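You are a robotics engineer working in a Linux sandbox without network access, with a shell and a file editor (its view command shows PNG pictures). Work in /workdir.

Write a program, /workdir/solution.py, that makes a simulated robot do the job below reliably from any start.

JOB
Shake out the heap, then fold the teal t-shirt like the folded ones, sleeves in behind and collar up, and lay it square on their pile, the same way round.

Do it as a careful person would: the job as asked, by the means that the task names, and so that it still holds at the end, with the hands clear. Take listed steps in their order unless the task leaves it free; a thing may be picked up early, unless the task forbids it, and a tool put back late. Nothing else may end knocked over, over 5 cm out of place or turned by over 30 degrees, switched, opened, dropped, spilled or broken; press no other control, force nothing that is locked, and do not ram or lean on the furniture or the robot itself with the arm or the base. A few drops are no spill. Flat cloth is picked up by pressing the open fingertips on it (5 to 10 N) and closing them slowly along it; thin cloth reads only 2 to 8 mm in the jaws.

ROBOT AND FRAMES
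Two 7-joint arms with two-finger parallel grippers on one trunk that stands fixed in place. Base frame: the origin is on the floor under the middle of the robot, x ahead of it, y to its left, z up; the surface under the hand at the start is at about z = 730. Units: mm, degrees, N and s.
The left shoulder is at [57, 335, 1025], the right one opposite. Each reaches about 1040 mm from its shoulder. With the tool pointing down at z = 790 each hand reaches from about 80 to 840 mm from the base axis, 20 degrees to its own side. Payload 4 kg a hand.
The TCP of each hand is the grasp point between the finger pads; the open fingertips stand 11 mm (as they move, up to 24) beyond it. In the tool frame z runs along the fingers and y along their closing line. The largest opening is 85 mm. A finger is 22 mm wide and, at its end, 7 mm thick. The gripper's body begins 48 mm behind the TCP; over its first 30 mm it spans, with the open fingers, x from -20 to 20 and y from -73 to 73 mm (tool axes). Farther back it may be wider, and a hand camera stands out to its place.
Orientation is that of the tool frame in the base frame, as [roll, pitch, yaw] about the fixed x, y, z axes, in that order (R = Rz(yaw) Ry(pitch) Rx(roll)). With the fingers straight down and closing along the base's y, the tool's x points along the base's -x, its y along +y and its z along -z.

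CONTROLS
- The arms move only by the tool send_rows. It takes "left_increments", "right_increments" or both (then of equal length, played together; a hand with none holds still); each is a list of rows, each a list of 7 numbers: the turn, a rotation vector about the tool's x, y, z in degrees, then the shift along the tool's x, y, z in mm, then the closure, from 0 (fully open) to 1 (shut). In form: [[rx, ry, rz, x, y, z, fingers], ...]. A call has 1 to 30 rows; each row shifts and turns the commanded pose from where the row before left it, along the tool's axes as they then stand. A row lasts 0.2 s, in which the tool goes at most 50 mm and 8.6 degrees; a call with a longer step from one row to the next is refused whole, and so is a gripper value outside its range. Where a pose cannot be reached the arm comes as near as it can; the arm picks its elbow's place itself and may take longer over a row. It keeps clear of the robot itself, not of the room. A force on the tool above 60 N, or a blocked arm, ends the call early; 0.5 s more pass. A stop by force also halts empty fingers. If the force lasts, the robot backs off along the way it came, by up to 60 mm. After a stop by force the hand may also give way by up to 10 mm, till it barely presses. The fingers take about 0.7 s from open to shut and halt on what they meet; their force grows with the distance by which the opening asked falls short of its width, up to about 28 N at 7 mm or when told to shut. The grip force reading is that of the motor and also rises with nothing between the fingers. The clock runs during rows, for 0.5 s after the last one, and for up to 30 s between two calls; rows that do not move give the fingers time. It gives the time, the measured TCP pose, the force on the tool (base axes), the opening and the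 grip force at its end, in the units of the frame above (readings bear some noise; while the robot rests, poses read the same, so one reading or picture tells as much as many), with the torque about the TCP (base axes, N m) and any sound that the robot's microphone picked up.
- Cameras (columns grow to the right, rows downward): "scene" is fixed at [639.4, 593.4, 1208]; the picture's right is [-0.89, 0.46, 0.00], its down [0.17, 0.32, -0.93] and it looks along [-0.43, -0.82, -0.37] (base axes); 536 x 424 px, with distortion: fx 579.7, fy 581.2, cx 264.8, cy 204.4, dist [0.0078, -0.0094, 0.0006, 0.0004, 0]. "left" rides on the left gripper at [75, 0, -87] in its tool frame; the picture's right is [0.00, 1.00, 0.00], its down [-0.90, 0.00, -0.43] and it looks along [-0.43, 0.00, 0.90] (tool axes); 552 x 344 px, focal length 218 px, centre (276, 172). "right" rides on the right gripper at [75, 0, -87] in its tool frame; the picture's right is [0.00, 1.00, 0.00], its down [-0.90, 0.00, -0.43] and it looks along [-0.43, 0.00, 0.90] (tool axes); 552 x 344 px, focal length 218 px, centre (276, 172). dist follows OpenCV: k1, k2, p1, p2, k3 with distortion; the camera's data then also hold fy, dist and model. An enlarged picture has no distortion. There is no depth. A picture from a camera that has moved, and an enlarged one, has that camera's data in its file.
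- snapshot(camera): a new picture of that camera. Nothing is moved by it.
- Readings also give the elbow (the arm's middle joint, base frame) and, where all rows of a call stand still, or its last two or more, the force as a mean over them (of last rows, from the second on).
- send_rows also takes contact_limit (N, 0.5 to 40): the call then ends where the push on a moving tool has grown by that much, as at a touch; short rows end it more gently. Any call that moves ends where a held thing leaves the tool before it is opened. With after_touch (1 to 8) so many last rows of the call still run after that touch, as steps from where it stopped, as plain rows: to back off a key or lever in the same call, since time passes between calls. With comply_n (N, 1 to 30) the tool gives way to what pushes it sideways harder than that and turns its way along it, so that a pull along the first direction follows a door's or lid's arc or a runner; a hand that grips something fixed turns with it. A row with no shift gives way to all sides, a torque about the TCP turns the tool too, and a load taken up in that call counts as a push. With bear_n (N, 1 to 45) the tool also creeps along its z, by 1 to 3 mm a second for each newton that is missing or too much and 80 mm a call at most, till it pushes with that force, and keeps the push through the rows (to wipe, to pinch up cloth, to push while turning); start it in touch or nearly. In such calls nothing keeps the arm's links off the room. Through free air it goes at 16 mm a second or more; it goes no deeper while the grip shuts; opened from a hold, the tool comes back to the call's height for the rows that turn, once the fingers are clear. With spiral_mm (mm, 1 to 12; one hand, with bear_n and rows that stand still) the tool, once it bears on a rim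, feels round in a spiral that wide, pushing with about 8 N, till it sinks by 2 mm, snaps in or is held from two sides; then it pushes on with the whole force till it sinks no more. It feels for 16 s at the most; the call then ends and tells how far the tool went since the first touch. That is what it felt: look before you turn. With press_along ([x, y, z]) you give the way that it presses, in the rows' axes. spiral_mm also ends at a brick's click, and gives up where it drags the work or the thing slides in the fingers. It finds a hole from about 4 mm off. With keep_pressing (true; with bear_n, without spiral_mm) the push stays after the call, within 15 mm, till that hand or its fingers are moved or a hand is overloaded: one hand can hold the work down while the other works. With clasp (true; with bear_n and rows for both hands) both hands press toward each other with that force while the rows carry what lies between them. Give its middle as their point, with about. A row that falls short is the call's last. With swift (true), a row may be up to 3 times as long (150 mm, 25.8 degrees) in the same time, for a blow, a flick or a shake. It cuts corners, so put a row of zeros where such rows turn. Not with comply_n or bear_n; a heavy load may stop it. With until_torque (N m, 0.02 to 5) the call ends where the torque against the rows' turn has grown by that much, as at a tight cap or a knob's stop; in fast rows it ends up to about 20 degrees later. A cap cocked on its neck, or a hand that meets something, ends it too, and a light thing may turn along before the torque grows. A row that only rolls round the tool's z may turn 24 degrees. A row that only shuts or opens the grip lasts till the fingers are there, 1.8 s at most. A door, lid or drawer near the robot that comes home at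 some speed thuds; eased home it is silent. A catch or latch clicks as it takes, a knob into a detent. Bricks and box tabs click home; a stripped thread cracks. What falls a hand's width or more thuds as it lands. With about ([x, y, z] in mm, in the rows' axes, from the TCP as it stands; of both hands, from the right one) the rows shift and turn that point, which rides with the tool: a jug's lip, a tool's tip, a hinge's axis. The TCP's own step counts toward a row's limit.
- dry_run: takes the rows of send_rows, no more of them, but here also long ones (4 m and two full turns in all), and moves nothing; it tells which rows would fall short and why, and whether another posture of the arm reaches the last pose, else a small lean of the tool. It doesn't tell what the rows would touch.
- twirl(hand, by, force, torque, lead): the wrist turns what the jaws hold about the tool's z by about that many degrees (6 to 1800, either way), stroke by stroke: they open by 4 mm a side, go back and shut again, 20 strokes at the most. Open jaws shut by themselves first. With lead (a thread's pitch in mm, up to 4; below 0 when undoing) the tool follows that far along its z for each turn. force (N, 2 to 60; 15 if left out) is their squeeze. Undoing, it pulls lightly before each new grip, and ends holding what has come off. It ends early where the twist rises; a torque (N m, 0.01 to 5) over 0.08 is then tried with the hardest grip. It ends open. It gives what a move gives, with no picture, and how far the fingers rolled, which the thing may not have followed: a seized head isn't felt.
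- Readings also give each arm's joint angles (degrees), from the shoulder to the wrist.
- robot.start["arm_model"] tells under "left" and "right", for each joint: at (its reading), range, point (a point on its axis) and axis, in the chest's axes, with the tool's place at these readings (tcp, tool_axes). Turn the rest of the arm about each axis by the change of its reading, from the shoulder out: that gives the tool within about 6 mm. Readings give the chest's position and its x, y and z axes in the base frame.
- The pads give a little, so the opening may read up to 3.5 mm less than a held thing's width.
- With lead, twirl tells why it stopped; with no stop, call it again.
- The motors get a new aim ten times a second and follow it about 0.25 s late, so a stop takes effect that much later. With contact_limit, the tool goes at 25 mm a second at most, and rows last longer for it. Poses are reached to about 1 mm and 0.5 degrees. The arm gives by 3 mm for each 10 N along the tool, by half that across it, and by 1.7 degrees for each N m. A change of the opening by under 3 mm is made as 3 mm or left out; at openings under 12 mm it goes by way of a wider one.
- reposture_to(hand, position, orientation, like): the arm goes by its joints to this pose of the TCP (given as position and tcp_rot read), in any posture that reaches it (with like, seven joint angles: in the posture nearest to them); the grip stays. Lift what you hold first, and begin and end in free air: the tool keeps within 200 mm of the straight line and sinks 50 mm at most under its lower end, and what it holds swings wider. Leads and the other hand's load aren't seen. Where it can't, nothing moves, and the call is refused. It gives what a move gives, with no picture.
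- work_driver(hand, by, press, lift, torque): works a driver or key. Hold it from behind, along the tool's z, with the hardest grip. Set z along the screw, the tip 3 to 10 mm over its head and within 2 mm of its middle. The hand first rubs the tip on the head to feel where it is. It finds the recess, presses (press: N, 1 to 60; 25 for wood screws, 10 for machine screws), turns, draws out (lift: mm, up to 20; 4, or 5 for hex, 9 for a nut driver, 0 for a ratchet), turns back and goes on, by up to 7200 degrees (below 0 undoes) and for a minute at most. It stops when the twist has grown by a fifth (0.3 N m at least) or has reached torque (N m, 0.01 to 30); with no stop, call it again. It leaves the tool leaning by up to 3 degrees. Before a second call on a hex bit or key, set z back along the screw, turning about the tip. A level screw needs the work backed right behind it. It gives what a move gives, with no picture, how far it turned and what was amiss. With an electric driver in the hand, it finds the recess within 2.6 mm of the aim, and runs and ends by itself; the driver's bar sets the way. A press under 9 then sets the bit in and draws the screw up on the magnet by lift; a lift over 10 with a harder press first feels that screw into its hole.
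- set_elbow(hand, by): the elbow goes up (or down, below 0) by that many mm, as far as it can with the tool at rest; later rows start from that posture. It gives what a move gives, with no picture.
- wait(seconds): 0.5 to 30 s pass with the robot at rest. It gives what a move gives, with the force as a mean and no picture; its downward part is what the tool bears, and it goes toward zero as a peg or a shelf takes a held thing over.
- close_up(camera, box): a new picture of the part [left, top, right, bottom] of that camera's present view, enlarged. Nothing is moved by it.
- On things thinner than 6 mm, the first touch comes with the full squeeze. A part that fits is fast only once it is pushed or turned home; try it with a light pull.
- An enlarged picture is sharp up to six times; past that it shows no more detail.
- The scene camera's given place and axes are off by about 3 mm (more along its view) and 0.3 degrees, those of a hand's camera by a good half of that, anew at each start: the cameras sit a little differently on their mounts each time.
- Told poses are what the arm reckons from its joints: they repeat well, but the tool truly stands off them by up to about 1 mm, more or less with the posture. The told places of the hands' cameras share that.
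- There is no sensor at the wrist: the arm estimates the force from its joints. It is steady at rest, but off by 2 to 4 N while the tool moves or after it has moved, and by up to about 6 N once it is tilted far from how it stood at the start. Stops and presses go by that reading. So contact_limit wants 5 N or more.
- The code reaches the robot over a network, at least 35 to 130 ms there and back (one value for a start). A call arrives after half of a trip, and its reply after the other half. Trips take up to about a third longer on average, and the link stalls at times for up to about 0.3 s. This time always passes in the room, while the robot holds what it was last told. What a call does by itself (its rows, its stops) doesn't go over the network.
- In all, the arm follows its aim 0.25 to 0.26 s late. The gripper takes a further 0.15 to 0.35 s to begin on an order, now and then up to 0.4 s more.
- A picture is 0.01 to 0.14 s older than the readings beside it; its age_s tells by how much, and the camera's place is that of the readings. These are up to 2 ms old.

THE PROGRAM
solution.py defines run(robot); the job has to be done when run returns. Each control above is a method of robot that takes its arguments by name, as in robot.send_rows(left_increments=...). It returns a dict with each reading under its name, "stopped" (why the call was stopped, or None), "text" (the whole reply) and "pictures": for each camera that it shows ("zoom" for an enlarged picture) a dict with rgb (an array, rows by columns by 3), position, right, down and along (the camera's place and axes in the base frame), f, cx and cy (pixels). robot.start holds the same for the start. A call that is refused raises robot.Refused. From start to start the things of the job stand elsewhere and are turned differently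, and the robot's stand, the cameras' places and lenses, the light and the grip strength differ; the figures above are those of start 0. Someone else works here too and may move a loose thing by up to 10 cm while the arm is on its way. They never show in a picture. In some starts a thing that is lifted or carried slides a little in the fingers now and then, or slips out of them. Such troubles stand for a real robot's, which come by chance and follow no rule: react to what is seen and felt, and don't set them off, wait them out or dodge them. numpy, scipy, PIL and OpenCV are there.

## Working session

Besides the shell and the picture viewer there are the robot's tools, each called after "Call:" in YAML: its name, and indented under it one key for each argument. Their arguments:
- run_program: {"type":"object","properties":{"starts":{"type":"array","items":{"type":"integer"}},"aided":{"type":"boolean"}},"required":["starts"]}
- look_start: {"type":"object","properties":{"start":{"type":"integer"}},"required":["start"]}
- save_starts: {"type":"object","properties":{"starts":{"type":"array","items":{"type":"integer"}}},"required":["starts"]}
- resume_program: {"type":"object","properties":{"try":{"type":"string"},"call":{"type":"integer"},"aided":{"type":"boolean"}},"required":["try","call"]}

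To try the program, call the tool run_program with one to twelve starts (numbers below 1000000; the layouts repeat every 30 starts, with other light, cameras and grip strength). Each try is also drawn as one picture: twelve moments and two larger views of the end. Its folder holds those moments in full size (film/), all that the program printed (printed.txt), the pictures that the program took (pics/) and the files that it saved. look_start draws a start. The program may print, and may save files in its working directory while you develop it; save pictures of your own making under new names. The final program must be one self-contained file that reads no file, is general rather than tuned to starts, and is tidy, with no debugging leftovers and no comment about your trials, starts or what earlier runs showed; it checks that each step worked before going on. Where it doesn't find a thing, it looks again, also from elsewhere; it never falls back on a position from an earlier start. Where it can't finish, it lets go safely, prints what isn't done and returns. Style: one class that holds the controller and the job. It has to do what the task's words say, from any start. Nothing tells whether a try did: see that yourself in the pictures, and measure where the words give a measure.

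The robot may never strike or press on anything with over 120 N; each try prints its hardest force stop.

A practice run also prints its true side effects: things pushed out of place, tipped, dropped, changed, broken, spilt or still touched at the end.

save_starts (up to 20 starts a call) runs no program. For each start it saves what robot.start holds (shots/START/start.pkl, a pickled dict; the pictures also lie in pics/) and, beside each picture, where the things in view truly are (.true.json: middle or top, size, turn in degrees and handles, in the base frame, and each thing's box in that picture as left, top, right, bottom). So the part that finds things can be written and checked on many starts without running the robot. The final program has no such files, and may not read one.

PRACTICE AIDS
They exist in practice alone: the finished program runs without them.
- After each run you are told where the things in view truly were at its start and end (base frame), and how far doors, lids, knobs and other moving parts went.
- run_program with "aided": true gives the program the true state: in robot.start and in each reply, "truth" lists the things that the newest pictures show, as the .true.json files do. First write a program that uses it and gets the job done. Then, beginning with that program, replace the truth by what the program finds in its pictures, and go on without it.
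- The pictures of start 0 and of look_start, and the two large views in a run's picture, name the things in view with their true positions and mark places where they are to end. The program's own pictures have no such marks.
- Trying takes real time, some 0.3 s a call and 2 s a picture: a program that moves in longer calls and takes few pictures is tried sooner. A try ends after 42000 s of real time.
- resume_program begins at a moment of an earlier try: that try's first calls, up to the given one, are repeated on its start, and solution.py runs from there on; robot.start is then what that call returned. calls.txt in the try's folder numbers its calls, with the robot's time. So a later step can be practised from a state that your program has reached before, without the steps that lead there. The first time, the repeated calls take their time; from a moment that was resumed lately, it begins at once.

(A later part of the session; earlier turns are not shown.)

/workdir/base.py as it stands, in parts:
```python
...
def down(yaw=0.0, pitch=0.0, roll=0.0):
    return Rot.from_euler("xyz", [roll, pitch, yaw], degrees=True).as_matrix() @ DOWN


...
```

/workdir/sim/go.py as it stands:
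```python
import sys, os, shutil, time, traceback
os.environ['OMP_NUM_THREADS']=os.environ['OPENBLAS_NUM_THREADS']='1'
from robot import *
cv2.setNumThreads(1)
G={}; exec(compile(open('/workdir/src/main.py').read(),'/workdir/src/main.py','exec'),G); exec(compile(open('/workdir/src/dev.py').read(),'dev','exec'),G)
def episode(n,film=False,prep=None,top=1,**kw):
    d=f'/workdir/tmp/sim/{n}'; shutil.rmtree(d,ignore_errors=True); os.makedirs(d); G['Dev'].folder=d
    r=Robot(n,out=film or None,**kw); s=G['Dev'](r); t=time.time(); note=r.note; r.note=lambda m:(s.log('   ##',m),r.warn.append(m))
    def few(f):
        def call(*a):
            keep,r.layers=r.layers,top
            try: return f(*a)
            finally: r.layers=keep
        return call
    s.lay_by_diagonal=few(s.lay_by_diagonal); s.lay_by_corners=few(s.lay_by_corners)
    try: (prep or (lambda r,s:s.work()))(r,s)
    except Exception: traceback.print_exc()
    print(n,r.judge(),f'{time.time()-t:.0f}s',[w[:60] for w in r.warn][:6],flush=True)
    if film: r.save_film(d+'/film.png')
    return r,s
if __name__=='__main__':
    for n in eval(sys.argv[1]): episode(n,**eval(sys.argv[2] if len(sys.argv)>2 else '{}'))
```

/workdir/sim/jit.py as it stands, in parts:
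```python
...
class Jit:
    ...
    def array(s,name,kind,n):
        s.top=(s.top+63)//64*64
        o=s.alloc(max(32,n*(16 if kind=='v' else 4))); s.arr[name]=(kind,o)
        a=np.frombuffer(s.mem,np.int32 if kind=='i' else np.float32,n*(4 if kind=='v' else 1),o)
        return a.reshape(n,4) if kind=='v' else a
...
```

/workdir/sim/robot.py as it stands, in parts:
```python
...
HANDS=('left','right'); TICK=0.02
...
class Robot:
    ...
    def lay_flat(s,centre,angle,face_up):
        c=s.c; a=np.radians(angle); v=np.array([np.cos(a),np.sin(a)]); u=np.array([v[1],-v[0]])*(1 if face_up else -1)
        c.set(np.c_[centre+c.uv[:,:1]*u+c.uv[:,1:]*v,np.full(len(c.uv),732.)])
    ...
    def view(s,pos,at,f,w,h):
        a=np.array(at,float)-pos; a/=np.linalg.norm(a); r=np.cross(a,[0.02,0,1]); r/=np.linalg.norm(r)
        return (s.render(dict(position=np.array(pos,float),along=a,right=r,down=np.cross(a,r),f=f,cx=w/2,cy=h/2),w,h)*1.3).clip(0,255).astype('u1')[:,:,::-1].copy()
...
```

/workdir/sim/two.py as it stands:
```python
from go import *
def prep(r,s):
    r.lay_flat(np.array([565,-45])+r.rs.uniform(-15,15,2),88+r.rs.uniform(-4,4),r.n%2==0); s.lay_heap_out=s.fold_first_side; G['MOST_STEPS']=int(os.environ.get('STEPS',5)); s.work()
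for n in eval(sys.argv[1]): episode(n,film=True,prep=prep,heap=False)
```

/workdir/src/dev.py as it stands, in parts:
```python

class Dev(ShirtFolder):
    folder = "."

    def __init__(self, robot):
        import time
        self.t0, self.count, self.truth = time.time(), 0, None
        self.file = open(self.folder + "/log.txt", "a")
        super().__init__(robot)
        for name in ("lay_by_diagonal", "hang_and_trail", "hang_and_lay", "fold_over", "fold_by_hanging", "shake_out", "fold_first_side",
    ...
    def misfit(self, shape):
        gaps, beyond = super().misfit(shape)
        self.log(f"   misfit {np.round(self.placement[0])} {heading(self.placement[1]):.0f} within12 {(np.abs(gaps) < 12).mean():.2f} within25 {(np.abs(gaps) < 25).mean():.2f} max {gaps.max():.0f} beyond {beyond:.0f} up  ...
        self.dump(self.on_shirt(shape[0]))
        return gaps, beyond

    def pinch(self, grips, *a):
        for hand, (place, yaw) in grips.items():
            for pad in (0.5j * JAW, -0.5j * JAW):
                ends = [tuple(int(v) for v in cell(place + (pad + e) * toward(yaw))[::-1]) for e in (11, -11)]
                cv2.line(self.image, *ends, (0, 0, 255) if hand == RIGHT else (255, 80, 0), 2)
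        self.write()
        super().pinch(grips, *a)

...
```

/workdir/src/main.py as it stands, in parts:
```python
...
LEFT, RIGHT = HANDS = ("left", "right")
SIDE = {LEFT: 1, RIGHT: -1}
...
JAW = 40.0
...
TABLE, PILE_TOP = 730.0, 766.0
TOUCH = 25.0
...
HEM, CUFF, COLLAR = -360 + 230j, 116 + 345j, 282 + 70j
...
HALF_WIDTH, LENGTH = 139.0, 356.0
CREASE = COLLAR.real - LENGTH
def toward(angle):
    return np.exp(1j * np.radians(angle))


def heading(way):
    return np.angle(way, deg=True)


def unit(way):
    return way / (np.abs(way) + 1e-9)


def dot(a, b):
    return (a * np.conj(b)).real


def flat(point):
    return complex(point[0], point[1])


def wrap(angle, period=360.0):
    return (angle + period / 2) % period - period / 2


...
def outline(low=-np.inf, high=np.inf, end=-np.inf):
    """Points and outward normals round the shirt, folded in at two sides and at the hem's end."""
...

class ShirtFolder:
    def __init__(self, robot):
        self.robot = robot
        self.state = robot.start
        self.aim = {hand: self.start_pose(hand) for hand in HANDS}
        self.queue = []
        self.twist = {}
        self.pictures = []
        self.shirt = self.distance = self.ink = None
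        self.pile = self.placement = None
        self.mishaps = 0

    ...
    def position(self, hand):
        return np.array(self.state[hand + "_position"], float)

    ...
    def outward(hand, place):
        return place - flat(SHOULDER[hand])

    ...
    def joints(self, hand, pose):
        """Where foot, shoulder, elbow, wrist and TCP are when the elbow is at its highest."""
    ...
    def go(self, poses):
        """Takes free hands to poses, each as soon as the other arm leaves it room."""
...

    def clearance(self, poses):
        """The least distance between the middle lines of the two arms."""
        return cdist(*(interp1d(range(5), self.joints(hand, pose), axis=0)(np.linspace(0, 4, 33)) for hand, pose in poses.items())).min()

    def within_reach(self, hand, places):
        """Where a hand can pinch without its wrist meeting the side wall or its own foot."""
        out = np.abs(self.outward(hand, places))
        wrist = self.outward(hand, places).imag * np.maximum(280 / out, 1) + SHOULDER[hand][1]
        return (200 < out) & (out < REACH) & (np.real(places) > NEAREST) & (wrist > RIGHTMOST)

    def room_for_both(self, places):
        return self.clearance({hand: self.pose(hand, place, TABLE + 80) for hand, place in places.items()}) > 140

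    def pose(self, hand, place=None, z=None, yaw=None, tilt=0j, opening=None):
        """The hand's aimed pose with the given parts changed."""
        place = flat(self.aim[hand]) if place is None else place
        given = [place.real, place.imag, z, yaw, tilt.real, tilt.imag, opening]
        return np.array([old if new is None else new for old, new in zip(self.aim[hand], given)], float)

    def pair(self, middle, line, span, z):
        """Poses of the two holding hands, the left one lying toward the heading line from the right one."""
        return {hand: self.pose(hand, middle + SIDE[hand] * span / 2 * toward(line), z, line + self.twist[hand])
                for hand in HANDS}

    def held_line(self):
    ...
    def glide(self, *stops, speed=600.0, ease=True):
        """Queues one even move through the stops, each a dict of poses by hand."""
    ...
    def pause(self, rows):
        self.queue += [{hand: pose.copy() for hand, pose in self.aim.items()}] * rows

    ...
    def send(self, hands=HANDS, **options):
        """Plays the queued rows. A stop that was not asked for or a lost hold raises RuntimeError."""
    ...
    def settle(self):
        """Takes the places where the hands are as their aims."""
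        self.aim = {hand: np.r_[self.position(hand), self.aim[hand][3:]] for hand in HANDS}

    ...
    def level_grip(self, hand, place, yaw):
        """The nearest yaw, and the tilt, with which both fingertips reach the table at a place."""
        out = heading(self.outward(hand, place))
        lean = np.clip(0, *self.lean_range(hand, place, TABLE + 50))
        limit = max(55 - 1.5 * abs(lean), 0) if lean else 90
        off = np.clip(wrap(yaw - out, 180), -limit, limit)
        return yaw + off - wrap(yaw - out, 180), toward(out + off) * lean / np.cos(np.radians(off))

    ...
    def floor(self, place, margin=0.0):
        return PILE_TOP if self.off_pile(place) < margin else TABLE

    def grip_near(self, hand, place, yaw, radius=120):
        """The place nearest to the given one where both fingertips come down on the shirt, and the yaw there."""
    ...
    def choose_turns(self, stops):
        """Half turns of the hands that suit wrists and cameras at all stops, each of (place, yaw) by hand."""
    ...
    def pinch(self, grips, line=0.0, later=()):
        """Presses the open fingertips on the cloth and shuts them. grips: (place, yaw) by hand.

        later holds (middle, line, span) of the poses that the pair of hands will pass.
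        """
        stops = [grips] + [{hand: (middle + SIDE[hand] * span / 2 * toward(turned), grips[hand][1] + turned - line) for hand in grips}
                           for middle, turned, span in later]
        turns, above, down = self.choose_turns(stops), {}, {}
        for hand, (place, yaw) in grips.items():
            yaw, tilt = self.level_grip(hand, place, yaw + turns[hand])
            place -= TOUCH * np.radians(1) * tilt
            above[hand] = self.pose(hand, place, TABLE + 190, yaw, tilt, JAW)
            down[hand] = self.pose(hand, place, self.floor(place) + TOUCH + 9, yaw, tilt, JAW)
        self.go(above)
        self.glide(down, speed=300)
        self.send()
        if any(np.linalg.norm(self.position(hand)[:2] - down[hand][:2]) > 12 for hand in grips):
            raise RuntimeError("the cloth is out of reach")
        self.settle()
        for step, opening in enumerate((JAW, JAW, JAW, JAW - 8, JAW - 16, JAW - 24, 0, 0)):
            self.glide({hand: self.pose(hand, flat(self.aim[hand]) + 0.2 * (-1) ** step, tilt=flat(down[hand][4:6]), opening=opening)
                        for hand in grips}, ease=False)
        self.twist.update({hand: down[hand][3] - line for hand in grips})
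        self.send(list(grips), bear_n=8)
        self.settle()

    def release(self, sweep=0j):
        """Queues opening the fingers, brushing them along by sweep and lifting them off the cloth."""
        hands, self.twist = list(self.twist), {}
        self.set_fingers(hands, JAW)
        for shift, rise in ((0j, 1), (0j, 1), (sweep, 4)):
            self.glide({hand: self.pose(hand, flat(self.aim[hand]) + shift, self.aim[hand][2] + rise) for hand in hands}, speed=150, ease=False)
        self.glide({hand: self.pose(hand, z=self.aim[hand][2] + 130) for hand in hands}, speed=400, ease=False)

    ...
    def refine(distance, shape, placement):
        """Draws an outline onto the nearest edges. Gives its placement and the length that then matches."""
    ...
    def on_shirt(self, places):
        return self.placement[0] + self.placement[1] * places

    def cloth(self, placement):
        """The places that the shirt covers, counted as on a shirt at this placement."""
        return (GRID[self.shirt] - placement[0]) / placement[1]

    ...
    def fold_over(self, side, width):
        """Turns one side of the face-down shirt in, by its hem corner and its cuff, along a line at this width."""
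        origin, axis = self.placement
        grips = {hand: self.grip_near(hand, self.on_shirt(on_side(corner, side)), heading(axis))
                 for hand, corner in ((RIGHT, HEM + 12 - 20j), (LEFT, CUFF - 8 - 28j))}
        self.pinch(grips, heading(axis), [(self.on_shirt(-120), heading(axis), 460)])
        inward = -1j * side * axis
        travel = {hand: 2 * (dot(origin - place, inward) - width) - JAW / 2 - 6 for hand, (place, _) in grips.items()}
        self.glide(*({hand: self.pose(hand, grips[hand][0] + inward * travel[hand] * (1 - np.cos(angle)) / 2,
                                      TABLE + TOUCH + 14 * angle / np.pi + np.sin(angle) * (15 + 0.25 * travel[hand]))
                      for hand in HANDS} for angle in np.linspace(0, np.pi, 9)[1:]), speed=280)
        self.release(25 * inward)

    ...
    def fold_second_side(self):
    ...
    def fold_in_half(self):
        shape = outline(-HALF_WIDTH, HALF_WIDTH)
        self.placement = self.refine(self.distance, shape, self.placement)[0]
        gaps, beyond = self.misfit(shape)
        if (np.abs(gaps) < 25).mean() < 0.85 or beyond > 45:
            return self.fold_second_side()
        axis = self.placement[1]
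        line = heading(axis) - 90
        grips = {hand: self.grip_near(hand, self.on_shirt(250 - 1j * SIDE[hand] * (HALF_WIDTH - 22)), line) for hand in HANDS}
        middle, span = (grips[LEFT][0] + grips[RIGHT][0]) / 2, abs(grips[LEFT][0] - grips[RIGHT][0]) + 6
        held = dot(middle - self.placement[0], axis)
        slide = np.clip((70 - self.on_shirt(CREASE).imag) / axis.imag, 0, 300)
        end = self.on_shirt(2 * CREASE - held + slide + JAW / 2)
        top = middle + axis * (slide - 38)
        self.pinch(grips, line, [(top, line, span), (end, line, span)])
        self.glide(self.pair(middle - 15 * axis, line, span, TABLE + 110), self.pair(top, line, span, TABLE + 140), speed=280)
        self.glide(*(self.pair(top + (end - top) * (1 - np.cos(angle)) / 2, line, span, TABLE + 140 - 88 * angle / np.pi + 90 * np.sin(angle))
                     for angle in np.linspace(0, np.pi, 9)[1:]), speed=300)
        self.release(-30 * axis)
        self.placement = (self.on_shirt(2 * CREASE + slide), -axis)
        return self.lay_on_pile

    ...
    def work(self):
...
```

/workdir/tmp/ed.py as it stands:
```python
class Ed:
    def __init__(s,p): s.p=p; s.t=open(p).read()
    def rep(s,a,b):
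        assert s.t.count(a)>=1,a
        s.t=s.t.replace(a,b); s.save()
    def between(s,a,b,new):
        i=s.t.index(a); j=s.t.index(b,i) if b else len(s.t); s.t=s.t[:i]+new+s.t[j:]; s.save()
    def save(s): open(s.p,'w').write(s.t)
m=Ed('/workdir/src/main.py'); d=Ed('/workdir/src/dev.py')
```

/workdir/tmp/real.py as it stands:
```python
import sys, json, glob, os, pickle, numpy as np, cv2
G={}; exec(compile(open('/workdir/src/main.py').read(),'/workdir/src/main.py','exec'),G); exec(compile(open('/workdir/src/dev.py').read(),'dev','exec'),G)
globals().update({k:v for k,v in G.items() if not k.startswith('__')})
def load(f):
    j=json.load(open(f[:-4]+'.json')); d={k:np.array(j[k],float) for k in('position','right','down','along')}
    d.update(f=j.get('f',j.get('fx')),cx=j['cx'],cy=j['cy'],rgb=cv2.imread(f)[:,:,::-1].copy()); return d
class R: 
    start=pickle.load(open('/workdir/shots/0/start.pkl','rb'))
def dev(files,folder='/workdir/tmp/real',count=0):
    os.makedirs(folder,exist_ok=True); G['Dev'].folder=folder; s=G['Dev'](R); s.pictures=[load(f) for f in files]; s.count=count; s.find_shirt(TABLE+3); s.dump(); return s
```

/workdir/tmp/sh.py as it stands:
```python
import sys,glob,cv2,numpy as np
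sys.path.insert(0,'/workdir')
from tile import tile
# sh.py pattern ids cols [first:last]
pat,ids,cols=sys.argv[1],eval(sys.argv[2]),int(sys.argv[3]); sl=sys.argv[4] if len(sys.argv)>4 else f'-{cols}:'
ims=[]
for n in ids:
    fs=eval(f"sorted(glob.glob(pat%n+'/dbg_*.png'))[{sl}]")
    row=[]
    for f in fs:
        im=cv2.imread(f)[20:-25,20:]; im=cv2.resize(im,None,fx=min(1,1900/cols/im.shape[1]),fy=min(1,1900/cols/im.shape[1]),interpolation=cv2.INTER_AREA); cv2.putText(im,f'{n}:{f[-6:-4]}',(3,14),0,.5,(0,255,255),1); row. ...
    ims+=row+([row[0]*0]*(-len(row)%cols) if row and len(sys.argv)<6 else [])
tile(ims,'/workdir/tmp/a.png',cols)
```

View /workdir/tmp/a.png

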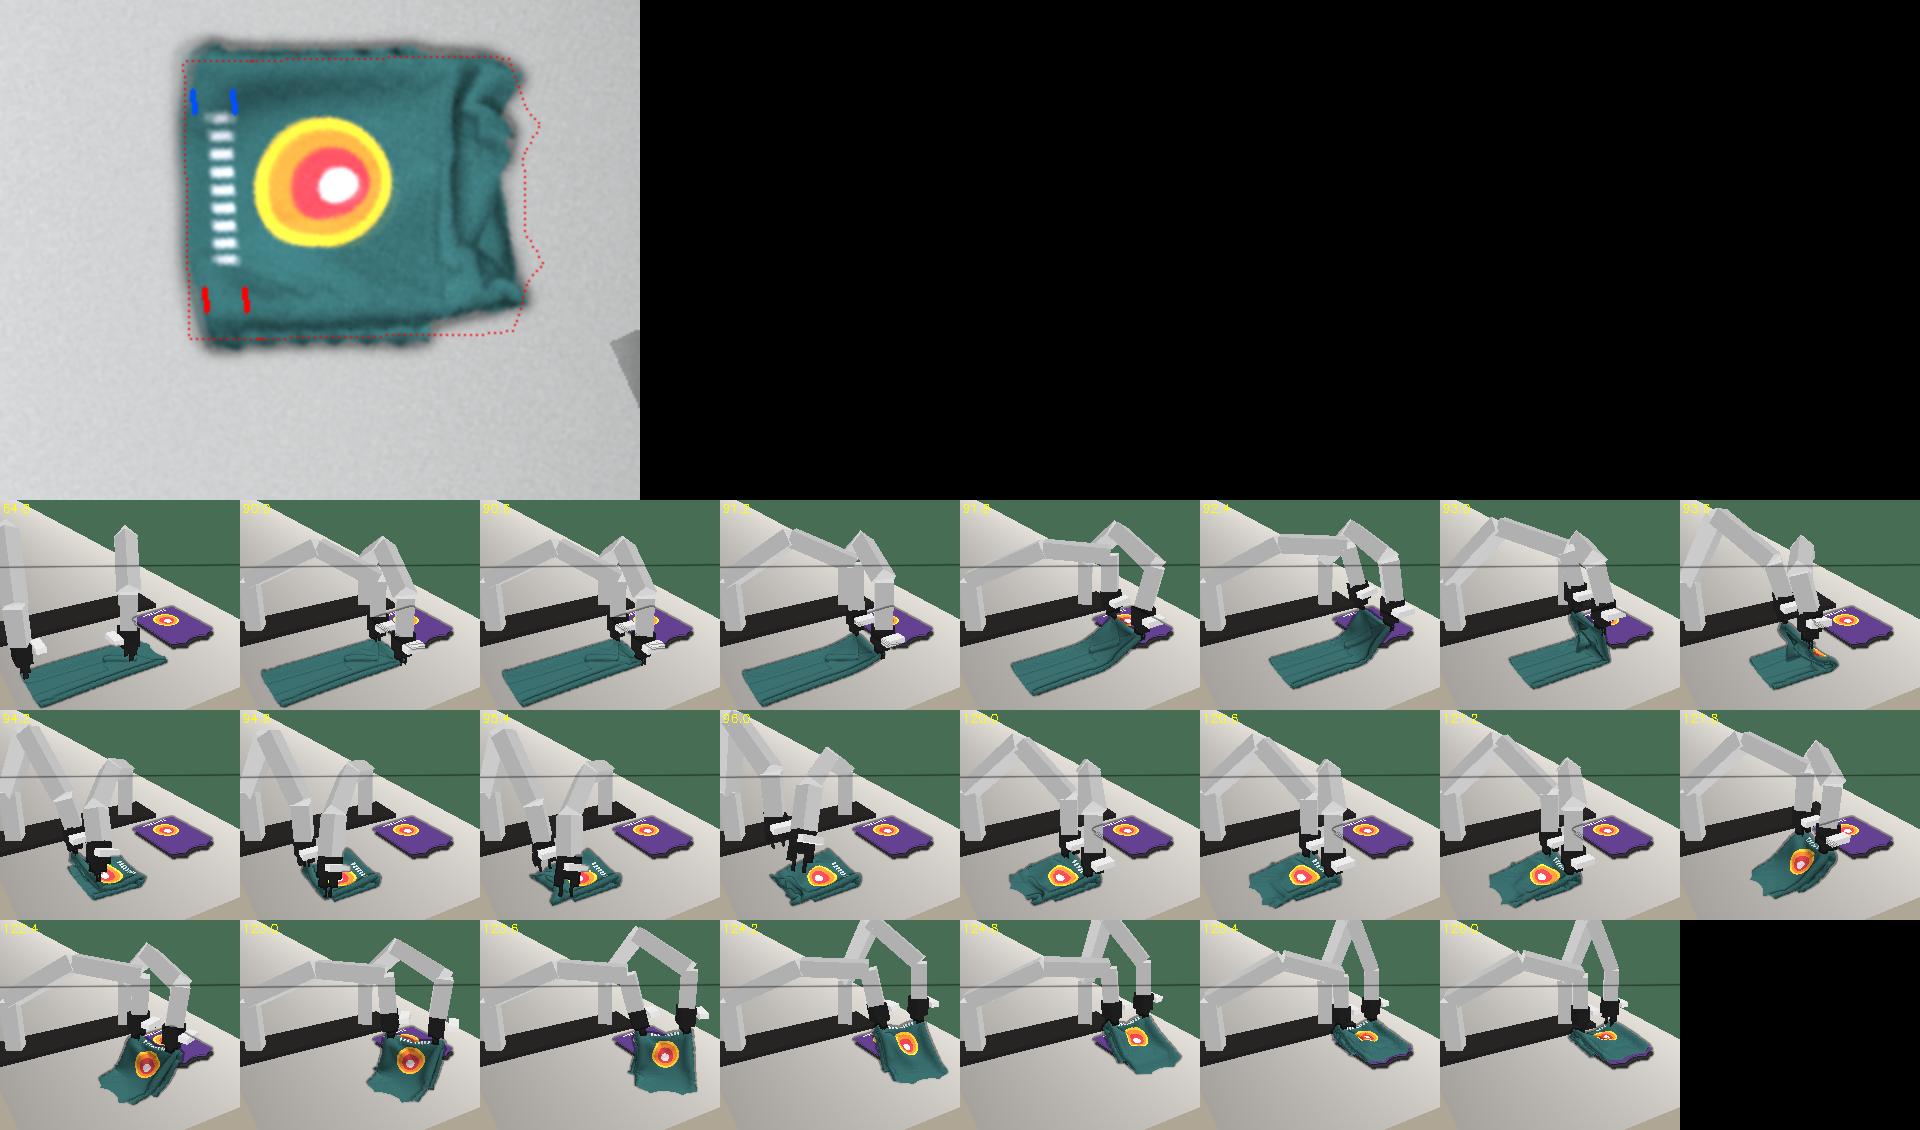

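```bash
cd /workdir; for n in 0 1 2 3 5 6 9 10 12 15 19 22; do head -1 runs/006_start$n/printed.txt | tr '\n' ' '; grep -E "closed|^length|span" runs/006_start$n/printed.txt | sed -E 's/.*closed \| l .* (w[0-9.]+ g[0-9.]+) r .* (w[0-9.]+ g[0-9.]+).*/[\1|\2]/; s/.*span ([0-9]+).*/span \1/' | tr '\n' ' ' | sed -E 's/w85.[0-9] g0.[0-9]\|//g'; echo; done; sed -n 206,223p runs/006_start0/solution.py | cut -c1-200; grep -n "variant" runs/006_start0/solution.py | cut -c1-220
```

```text
variant 0 85 [w6.4 g9.5] length 410.0 [w6.8 g13.1] length 712.0 [w4.0 g27.5] length 750.0 [w6.8 g11.3|w4.0 g27.5] span 715 
variant 1 60 [w8.3 g37.7] length 649.0 [w7.1 g7.6] length 771.0 [w7.7 g6.2] length 735.0 [w8.3 g5.9|w7.1 g5.6] span 682 
variant 0 85 [w7.3 g18.4] length 645.0 [w4.4 g37.8] length 753.0 [w4.8 g37.4] length 749.0 [w5.9 g14.2|w4.8 g38.0] span 708 
variant 1 60 [w9.3 g24.4] length 657.0 [w4.3 g16.5] length 769.0 [w10.7 g24.7] length 688.0 [w8.7 g4.9|w8.7 g21.7] span 640 
variant 2 40 [w8.4 g9.3] length 723.0 [w6.1 g6.6] length 746.0 [w7.6 g6.8] length 741.0 [w6.1 g7.3|w4.0 g25.5] span 724 
variant 2 40 [w7.5 g39.4] length 666.0 [w7.1 g4.9] length 742.0 [w6.1 g5.0] length 756.0 [w7.5 g10.7|w3.7 g42.2] span 742 
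variant 2 40 [w7.7 g20.6] length 668.0 [w7.3 g14.0] length 716.0 [w6.8 g9.6] length 690.0 [w6.8 g15.4|w6.4 g6.9] span 639 
variant 2 40 [w8.0 g10.1] length 757.0 [w8.0 g6.2] length 705.0 [w4.8 g24.5] length 731.0 [w6.7 g3.7|w4.4 g24.8] span 709 
variant 1 60 [w7.6 g14.3] length 733.0 [w7.3 g2.8] length 755.0 [w5.9 g12.2] length 734.0 [w5.6 g12.9|w5.3 g20.0] span 719 
variant 1 60 [w7.2 g36.6] length 671.0 [w6.4 g37.0] length 730.0 [w3.6 g31.6] length 768.0 [w6.0 g33.5|w3.6 g30.5] span 751 
variant 0 85 [w8.5 g21.2] length 645.0 [w5.9 g11.0] length 784.0 [w4.8 g21.4|w5.2 g21.3] span 700 
variant 0 85 [w8.3 g9.9] length 706.0 [w4.0 g20.7] length 767.0 [w4.7 g21.4] length 747.0 [w6.1 g5.7|w4.7 g20.6] span 732 
    def pinch(self, hand, p, direction, width, force, clear=120):
        yaw = self.closing_yaw(hand, p, direction)
        g = 1 - width / 85
        lean = self.least_lean(hand, np.array([*p[:2], TABLE + 60]))
        here = self.position(hand)
        path = [self.pose(hand, [*p[:2], TABLE + clear + 60], yaw, lean, grip=g), self.pose(hand, [*p[:2], TABLE + 50], yaw, lean, grip=g)]
        self.move(**{hand: path}, tag='above')
        self.move(**{hand: self.pose(hand, [*p[:2], TABLE + (32 if width < 70 else 22)], yaw, lean)}, speed=100, tag='near')
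        q = self.aim[hand].copy()
        q[:3] = self.position(hand)
        self.play({hand: np.array([q] * 4)}, bear_n=force)
        self.log('pressed')
        q[:3] = self.position(hand)
        s = np.array([q] * 8)
        s[:, 6] = np.minimum(1, np.linspace(g, 1 + (1 - g) / 7, 9)[1:])
        self.play({hand: s}, bear_n=force)
        self.log('closed')

227:        print('variant', v, width)
```

```bash
cd /workdir; python3 - <<'EOF'
exec(open('/workdir/tmp/ed.py').read())
m.between("    def clearance(self","    def within_reach(",'''    def clearance(self, poses):
        """The least distance between the middle lines of the two arms."""
        share = np.linspace(0, 1, 8)[:, None, None]
        arms = (self.joints(hand, pose) for hand, pose in poses.items())
        return cdist(*((arm[:-1] + share * np.diff(arm, axis=0)).reshape(-1, 3) for arm in arms)).min()

    def make_room(self, poses, level=False):
        """Leans the hand that is nearer to the robot outward till the arms are well apart.

        With level it leans only about the line along which its fingers close.
        """
        hand = min(poses, key=lambda hand: poses[hand][0])
        way = unit(self.outward(hand, flat(poses[hand])))
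        if level:
            way = toward(poses[hand][3]) * np.sign(dot(way, toward(poses[hand][3])))
        for _ in range(9):
            if len(poses) < 2 or self.clearance(poses) > 165:
                break
            poses[hand][4:6] += 5 * way.real, 5 * way.imag
        return poses

''')
m.between("    def room_for_both(","    def pose(",'''    def room_for_both(self, places):
        return self.clearance({hand: self.pose(hand, place, TABLE + 80) for hand, place in places.items()}) > 140

''')
m.rep("""        return {hand: self.pose(hand, middle + SIDE[hand] * span / 2 * toward(line), z, line + self.twist[hand])
                for hand in HANDS}
""","""        return self.make_room({hand: self.pose(hand, middle + SIDE[hand] * span / 2 * toward(line), z, line + self.twist[hand])
                               for hand in HANDS})
""")
m.between("        turns, above, down = self.choose_turns","    def release(",'''        turns, down = self.choose_turns(stops), {}
        for hand, (place, yaw) in grips.items():
            down[hand] = self.pose(hand, place, self.floor(place) + TOUCH + 8, *self.level_grip(hand, place, yaw + turns[hand]), JAW)
        for pose in self.make_room(down, level=True).values():
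            pose[:2] -= TOUCH * np.sin(np.radians(pose[4:6]))
        self.go(self.make_room({hand: np.r_[pose[:2], TABLE + 180, pose[3:]] for hand, pose in down.items()}))
        self.glide(down, speed=300)
        self.send()
        if any(np.linalg.norm(self.position(hand)[:2] - down[hand][:2]) > 12 for hand in grips):
            raise RuntimeError("the cloth is out of reach")
        self.twist.update({hand: down[hand][3] - line for hand in grips})
        lean = max(abs(flat(pose[4:6])) for pose in down.values())
        self.squeeze(list(grips), [JAW] * (3 + int(lean / 15)) + [0.8 * JAW, 0.6 * JAW, 0.4 * JAW, 0, 0])
        weak = [hand for hand in grips if self.state[hand + "_finger_force"] < 14]
        if weak:
            self.squeeze(weak, [max(self.state[hand + "_grip_width"] for hand in weak) + 6] * 2 + [0, 0, 0])

    def squeeze(self, hands, openings):
        """Runs the fingers through these openings while they bear on the cloth."""
        self.settle()
        for step, opening in enumerate(openings):
            self.aim = {**self.aim, **{hand: np.r_[self.aim[hand][0] + 0.2 * (-1) ** step, self.aim[hand][1:6], opening] for hand in hands}}
            self.pause(1)
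        self.send(hands, bear_n=8)
        self.settle()

''')
m.between("        axis = self.placement[1]\n        line = heading(axis) - 90","        held = dot(",'''        axis = self.placement[1]
        line = heading(axis) - 90
        grips = {hand: self.grip_near(hand, self.on_shirt(262 - 1j * SIDE[hand] * (HALF_WIDTH - 22)), line + self.ACROSS) for hand in HANDS}
        middle, span = (grips[LEFT][0] + grips[RIGHT][0]) / 2, abs(grips[LEFT][0] - grips[RIGHT][0]) + 6 - (JAW - 12) * bool(self.ACROSS)
''')
m.rep("class ShirtFolder:\n","class ShirtFolder:\n    ACROSS = 90\n\n")
EOF
cd sim; python3 two.py "[0,2,10]" > ../tmp/o0 2>&1 & python3 two.py "[1,3,29]" > ../tmp/o1 2>&1; wait; cat ../tmp/o0 ../tmp/o1 | grep -v took | cut -c1-400; cd ..; python3 tmp/sh.py tmp/sim/%d "[0,2,10,1,3,29]" 5 0:5
```

```text
0 {'ok': False, 'edges': [-39.0, -27.0, -87.0, 21.0], 'neck': [105.0, -9.0], 'up': 0.98, 'top': 1.0, 'wob': 80, 'zmax': 814, 't': 150, 'awake': 23, 'calls': 34} 18s []
2 {'ok': False, 'edges': [-31.0, -24.0, -77.0, 16.0], 'neck': [105.0, -8.0], 'up': 0.97, 'top': 1.0, 'wob': 129, 'zmax': 809, 't': 152, 'awake': 24, 'calls': 35} 16s []
10 {'ok': False, 'edges': [-29.0, -8.0, -49.0, 41.0], 'neck': [120.0, 7.0], 'up': 0.96, 'top': 1.0, 'wob': 89, 'zmax': 819, 't': 153, 'awake': 25, 'calls': 36} 20s []
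The shirt is not folded on the pile: it ran out of tries.
1 {'ok': False, 'edges': [-57.0, 81.0, -655.0, -296.0], 'neck': [-108.0, -516.0], 'up': -0.06, 'top': 0.56, 'wob': 140, 'zmax': 768, 't': 229, 'awake': 68, 'calls': 57} 37s []
The shirt is not folded on the pile: it ran out of tries.
3 {'ok': False, 'edges': [-28.0, 235.0, -714.0, -389.0], 'neck': [109.0, -300.0], 'up': -0.99, 'top': 1.0, 'wob': 46, 'zmax': 772, 't': 218, 'awake': 63, 'calls': 54} 37s ['right fore WALL [ 109. -353. 1442.] [ 334. -445. 1242.]', 'right fore WALL [ 113. -360. 1441.] [ 305. -457. 1212.]', 'right fore WALL [ 135. -370. 1437.] [ 305. -457. 1187.]', 'right upper WALL [  57. -335. 1025.] [ 261. -444. 
The shirt is not folded on the pile: it ran out of tries.
29 {'ok': False, 'edges': [-252.0, 18.0, -783.0, -422.0], 'neck': [-74.0, -353.0], 'up': -1.0, 'top': 1.0, 'wob': 5, 'zmax': 778, 't': 218, 'awake': 65, 'calls': 54} 40s []
```

View /workdir/tmp/a.png

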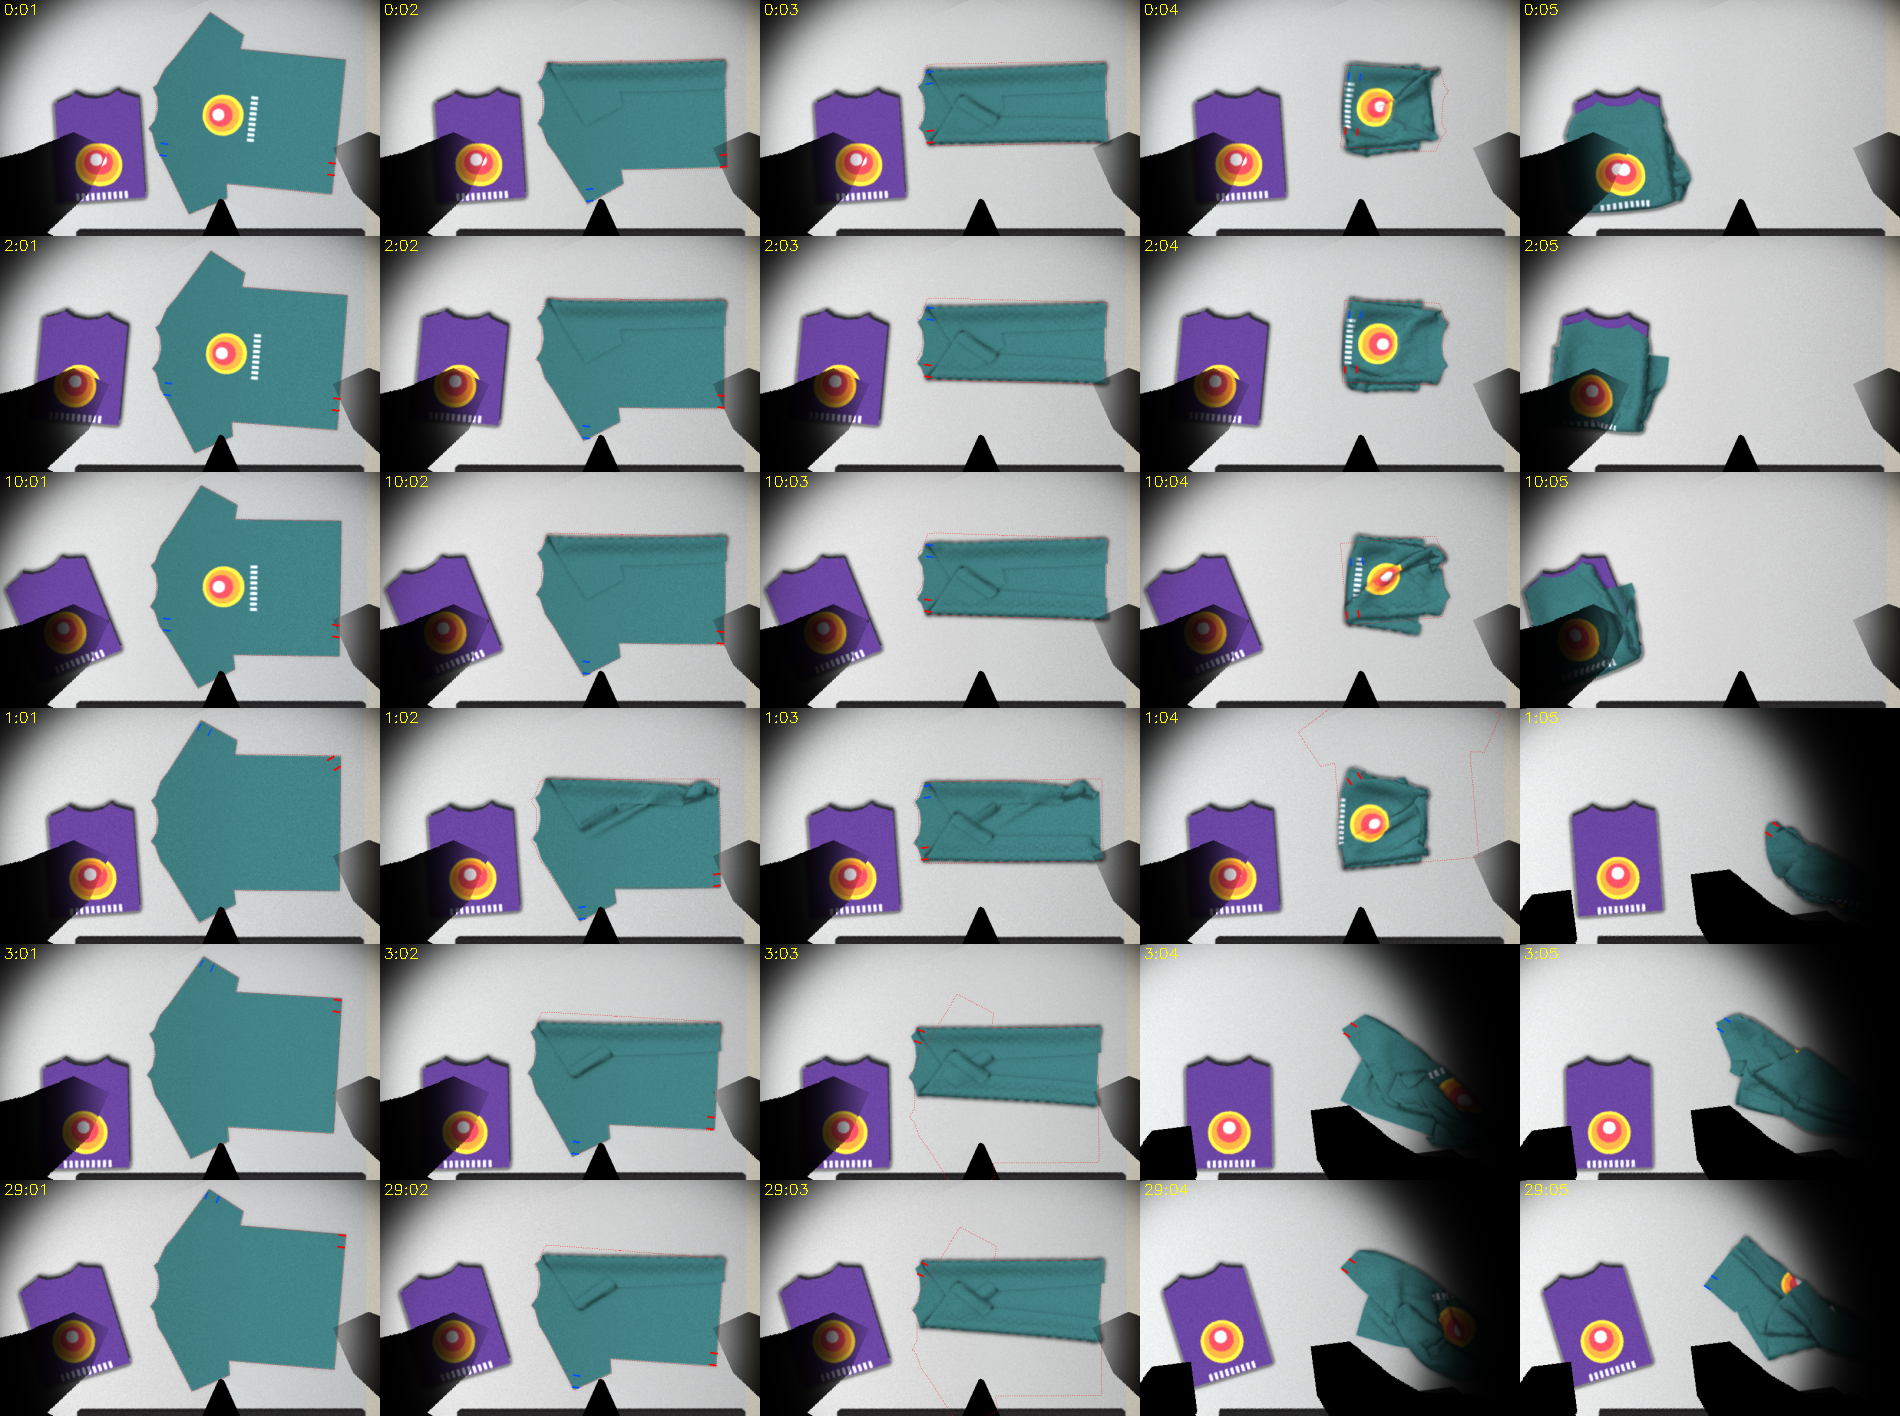

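```bash
cd /workdir; python3 - <<'EOF'
import json,numpy as np
P={int(k):v for k,v in json.load(open('sim/piles.json')).items()}; P[9]=[480,520,-20]
for k in sorted(P):
    x,y,a=P[k]; u=np.exp(1j*np.radians(a)); c=x+1j*y
    R=c+u*(135-115j); L=c+u*(135+115j); Rn=c+u*(-165-115j); Ln=c+u*(-165+115j)
    print(k,P[k],'R far',int(abs(R-(57-335j))),'R near',int(abs(Rn-(57-335j))),'L near',int(abs(Ln-(57+335j))),np.round(Ln))
EOF
python3 -c "
import json;print(json.dumps(json.load(open('/workdir/shots/0/pics/000_left.true.json')))[:1800])" 2>/dev/null || ls shots/0 shots/0/pics
```

```text
0 [466.0, 400.0, 4.0] R far 837 R near 659 L near 290 (293+503j)
1 [446.0, 415.0, 4.0] R far 835 R near 665 L near 283 (273+518j)
2 [512.0, 457.0, -5.0] R far 882 R near 746 L near 391 (358+586j)
3 [389.0, 443.0, 1.0] R far 814 R near 681 L near 275 (222+555j)
4 [419.0, 481.0, -1.0] R far 856 R near 730 L near 330 (256+599j)
5 [476.0, 394.0, -18.0] R far 771 R near 707 L near 369 (355+554j)
6 [457.0, 441.0, 14.0] R far 893 R near 679 L near 276 (269+513j)
7 [463.0, 459.0, -13.0] R far 828 R near 751 L near 384 (328+608j)
8 [425.0, 383.0, 5.0] R far 800 R near 626 L near 243 (251+483j)
9 [480, 520, -20] R far 867 R near 835 L near 465 (364+684j)
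10 [474.0, 523.0, 22.0] R far 992 R near 754 L near 320 (278+568j)
11 [459.0, 427.0, 1.0] R far 843 R near 687 L near 311 (292+539j)
12 [477.0, 464.0, -3.0] R far 871 R near 736 L near 363 (318+587j)
13 [432.0, 460.0, 7.0] R far 871 R near 698 L near 294 (254+554j)
14 [507.0, 475.0, 20.0] R far 969 R near 726 L near 319 (313+527j)
15 [494.0, 388.0, 2.0] R far 840 R near 662 L near 313 (325+497j)
16 [430.0, 422.0, 8.0] R far 843 R near 659 L near 262 (251+513j)
17 [458.0, 455.0, 15.0] R far 908 R near 691 L near 283 (269+523j)
18 [506.0, 417.0, 20.0] R far 924 R near 675 L near 287 (312+469j)
19 [406.0, 495.0, 4.0] R far 875 R near 729 L near 316 (233+598j)
20 [516.0, 516.0, 20.0] R far 1006 R near 767 L near 352 (322+568j)
21 [462.0, 501.0, -6.0] R far 882 R near 773 L near 390 (310+633j)
22 [475.0, 404.0, -12.0] R far 796 R near 700 L near 353 (338+551j)
23 [457.0, 446.0, -11.0] R far 820 R near 732 L near 364 (317+590j)
24 [469.0, 419.0, -14.0] R far 798 R near 718 L near 365 (337+571j)
25 [513.0, 521.0, -8.0] R far 923 R near 813 L near 446 (366+658j)
26 [474.0, 443.0, -15.0] R far 816 R near 745 L near 388 (344+597j)
27 [491.0, 498.0, -1.0] R far 913 R near 768 L near 390 (328+616j)
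28 [464.0, 526.0, 10.0] R far 953 R near 766 L near 355 (282+611j)
29 [474.0, 487.0, 17.0] R far 949 R near 725 L near 310 (283+549j)
{"time_s": 0.0, "things": [{"name": "teal t-shirt", "centre": [446.0, 8.0, 774.0], "corners": [[338.0, 79.0, 740.0], [383.0, -68.0, 791.0], [536.0, -63.0, 733.0], [512.0, 153.0, 737.0]], "top_z": 874.0, "own_corners": [[540.0, 15.0, 733.0], [436.0, -11.0, 732.0], [527.0, 133.0, 742.0], [515.0, -52.0, 731.0]], "lies_open": 0.12, "neck": [337.0, 39.0, 734.0], "box": [111, 64, 258, 177]}, {"name": "folded purple t-shirt", "centre": [466.0, 400.0, 759.0], "size": [286.0, 372.0, 20.0], "yaw": -86.0, "tilt": 0, "foot_top_z": [750.0, 769.0], "box": [308, 30, 468, 207]}, {"name": "folded grey t-shirt", "centre": [482.0, 408.0, 739.0], "size": [286.0, 372.0, 20.0], "yaw": -89.0, "tilt": 0, "foot_top_z": [726.0, 752.0]}]}
```

```bash
cd /workdir; python3 - <<'EOF'
exec(open('/workdir/tmp/ed.py').read())
m.rep("    ACROSS = 90\n","    ACROSS = 0\n")
m.rep("""        travel = {hand: 2 * (dot(origin - place, inward) - width) - JAW / 2 - 6 for hand, (place, _) in grips.items()}
""","""        travel = {hand: 2 * (dot(origin - place, inward) - width) - {LEFT: 46, RIGHT: 26}[hand] for hand, (place, _) in grips.items()}
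""")
m.rep("        self.release(25 * inward)","        self.release(12 * inward)")
EOF
cat > src/var.py <<'EOF'


class Var(ShirtFolder):
    VARIANT = "D"

    def fold_in_half(self):
        if self.VARIANT[0] == "A":
            return super().fold_in_half()
        shape = outline(-HALF_WIDTH, HALF_WIDTH)
        self.placement = self.refine(self.distance, shape, self.placement)[0]
        gaps, beyond = self.misfit(shape)
        if (np.abs(gaps) < 25).mean() < 0.8 or beyond > 45:
            return self.fold_second_side()
        axis = self.placement[1]
        line = heading(axis) + 90
        crease = CREASE + (14 if self.VARIANT[0] == "B" else 0)
        grips = {hand: self.grip_near(hand, self.on_shirt(HEM.real + 1j * SIDE[hand] * (HALF_WIDTH - 24)), line + 90 + (30 if hand == LEFT else 0)) for hand in HANDS}
        ends = {hand: place + axis * (2 * dot(self.on_shirt(crease) - place, axis) - 14) for hand, (place, _) in grips.items()}
        middle, span = sum(place for place, _ in grips.values()) / 2, abs(grips[LEFT][0] - grips[RIGHT][0])
        end, line = sum(ends.values()) / 2, 90 + wrap(heading(grips[LEFT][0] - grips[RIGHT][0]) - 90, 360)
        self.pinch(grips, line, [(end, line, span)])
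        span -= JAW - 16
        self.glide(*(self.pair(middle + (end - middle) * (1 - np.cos(angle)) / 2, line, span, TABLE + TOUCH + 26 * angle / np.pi + 140 * np.sin(angle))
                     for angle in np.linspace(0, np.pi, 9)[1:]), speed=300)
        self.release(12 * axis)
        return self.lay_on_pile

    def lay_on_pile(self):
        if self.VARIANT == "Adrag":
            return super().lay_on_pile()
        shape = outline(-HALF_WIDTH, HALF_WIDTH, CREASE)
        self.placement = self.refine(self.distance, shape, self.placement)[0]
        gaps, beyond = self.misfit(shape)
        axis, (origin, way) = self.placement[1], self.pile
        line, final = heading(axis * np.sign(axis.imag)) - 90, heading(way) + 90
        along = 235 if self.VARIANT == "B" else CREASE - 20
        grips = {hand: self.grip_near(hand, self.on_shirt(along) + toward(line) * SIDE[hand] * (HALF_WIDTH - 30), line) for hand in HANDS}
        middle, span = (grips[LEFT][0] + grips[RIGHT][0]) / 2, abs(grips[LEFT][0] - grips[RIGHT][0]) + 4
        inward = -axis if self.VARIANT == "B" else axis
        if self.VARIANT == "B":
            first, last, drop = origin + way * (CREASE - 5), origin + way * 232, 310
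        else:
            first, last, drop = origin + way * (COLLAR.real + 15), origin + way * (CREASE + 12), 335
        self.pinch(grips, line, [(first, final, span), (last, final, span)])
        top = PILE_TOP + TOUCH + drop + 25
        self.glide(self.pair(middle + 40 * inward, line, span, TABLE + 150), self.pair(middle + 150 * inward, line, span, top - 100), self.pair(middle + 250 * inward, line, span, top), speed=300)
        start = middle + 250 * inward
        self.glide(*(self.pair(start + share * (first - start), line + share * (final - line), span, top) for share in np.linspace(0, 1, 7)[1:]), speed=200)
        self.pause(3)
        self.glide(self.pair(first + (last - first) * 0.5, final, span, PILE_TOP + TOUCH + drop * 0.62), self.pair(first + (last - first) * 0.9, final, span, PILE_TOP + TOUCH + 62), self.pair(last, final, span, PILE_TOP + TOUCH + 16), speed=200)
        self.release()
        self.placement = self.pile
        return self.check_pile
EOF
sed -i 's/^class Dev(ShirtFolder):/class Dev(Var):/' src/dev.py
cd sim; sed -i "s#exec(compile(open('/workdir/src/dev.py')#exec(compile(open('/workdir/src/var.py').read(),'var','exec'),G); exec(compile(open('/workdir/src/dev.py')#" go.py; sed -i "s#exec(compile(open('/workdir/src/dev.py')#exec(compile(open('/workdir/src/var.py').read(),'var','exec'),G); exec(compile(open('/workdir/src/dev.py')#" ../tmp/real.py
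cat > two.py <<'EOF'
from go import *
def prep(r,s):
    r.lay_flat(np.array([565,-45])+r.rs.uniform(-15,15,2),88+r.rs.uniform(-4,4),r.n%2==0); s.lay_heap_out=s.fold_first_side; G['MOST_STEPS']=int(os.environ.get('STEPS',5)); s.work()
    cv2.imwrite(f'/workdir/tmp/sim/{r.n}/dbg_99.png',r.view([r.pile[0]+450,r.pile[1]-450,1200],[*r.pile[:2],770],800,665,445))
for n,v,b in eval(sys.argv[1]):
    G['Var'].VARIANT=v; print(v,b,end=' '); episode(n,film=True,prep=prep,heap=False,cloth=dict(bend=b))
EOF
python3 two.py "[(0+30*k,v,17) for k,v in enumerate(['Adrag','Ahang','D','B'])]" > ../tmp/o0 2>&1 & python3 two.py "[(2+30*k,v,11) for k,v in enumerate(['Adrag','Ahang','D','B'])]" > ../tmp/o1 2>&1; wait; cat ../tmp/o0 ../tmp/o1 | grep -v "^ .*took" | cut -c1-400; cd ..; python3 tmp/sh.py tmp/sim/%d "[0,30,60,90,2,32,62,92]" 4 2:6
```

```text
Adrag 17       (left took uv [(-160, 240), (-120, 240)] )
0 {'ok': False, 'edges': [-36.0, -7.0, -53.0, 43.0], 'neck': [125.0, 33.0], 'up': 0.98, 'top': 1.0, 'wob': 111, 'zmax': 821, 't': 149, 'awake': 24, 'calls': 34} 18s []
Ahang 17       (left took uv [(-160, 240), (-120, 240)] )
30 {'ok': False, 'edges': [-43.0, -26.0, -148.0, 27.0], 'neck': [102.0, 24.0], 'up': 0.94, 'top': 1.0, 'wob': 148, 'zmax': 827, 't': 155, 'awake': 32, 'calls': 35} 21s []
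D 17       (left took uv [(-160, 240), (-120, 240)] )
60 {'ok': False, 'edges': [-92.0, -111.0, -42.0, 75.0], 'neck': [19.0, 0.0], 'up': 0.85, 'top': 0.92, 'wob': 123, 'zmax': 815, 't': 153, 'awake': 28, 'calls': 35} 21s []
B 17       (left took uv [(-160, 240), (-120, 240)] )
90 {'ok': False, 'edges': [124.0, 114.0, -55.0, 40.0], 'neck': [161.0, 7.0], 'up': 0.68, 'top': 0.9, 'wob': 95, 'zmax': 826, 't': 154, 'awake': 29, 'calls': 35} 22s []
Adrag 11       (left took uv [(-160, 240), (-120, 240)] )
2 {'ok': False, 'edges': [-28.0, -6.0, 17.0, 59.0], 'neck': [127.0, 55.0], 'up': 0.89, 'top': 0.99, 'wob': 33, 'zmax': 818, 't': 150, 'awake': 23, 'calls': 34} 18s []
Ahang 11       (left took uv [(-160, 240), (-120, 240)] )
32 {'ok': False, 'edges': [-38.0, -41.0, -26.0, 43.0], 'neck': [90.0, 8.0], 'up': 0.93, 'top': 0.98, 'wob': 37, 'zmax': 824, 't': 156, 'awake': 30, 'calls': 35} 21s ['right closes without pressing']
D 11       (left took uv [(-160, 240), (-120, 240)] )
62 {'ok': False, 'edges': [-85.0, -104.0, -43.0, 40.0], 'neck': [29.0, 57.0], 'up': 0.9, 'top': 1.0, 'wob': 131, 'zmax': 818, 't': 153, 'awake': 29, 'calls': 35} 21s ['right closes without pressing']
B 11       (left took uv [(-160, 240), (-120, 240)] )
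92 {'ok': False, 'edges': [127.0, 32.0, -21.0, 38.0], 'neck': [119.0, 13.0], 'up': 0.33, 'top': 0.63, 'wob': 55, 'zmax': 841, 't': 154, 'awake': 28, 'calls': 35} 22s []
```

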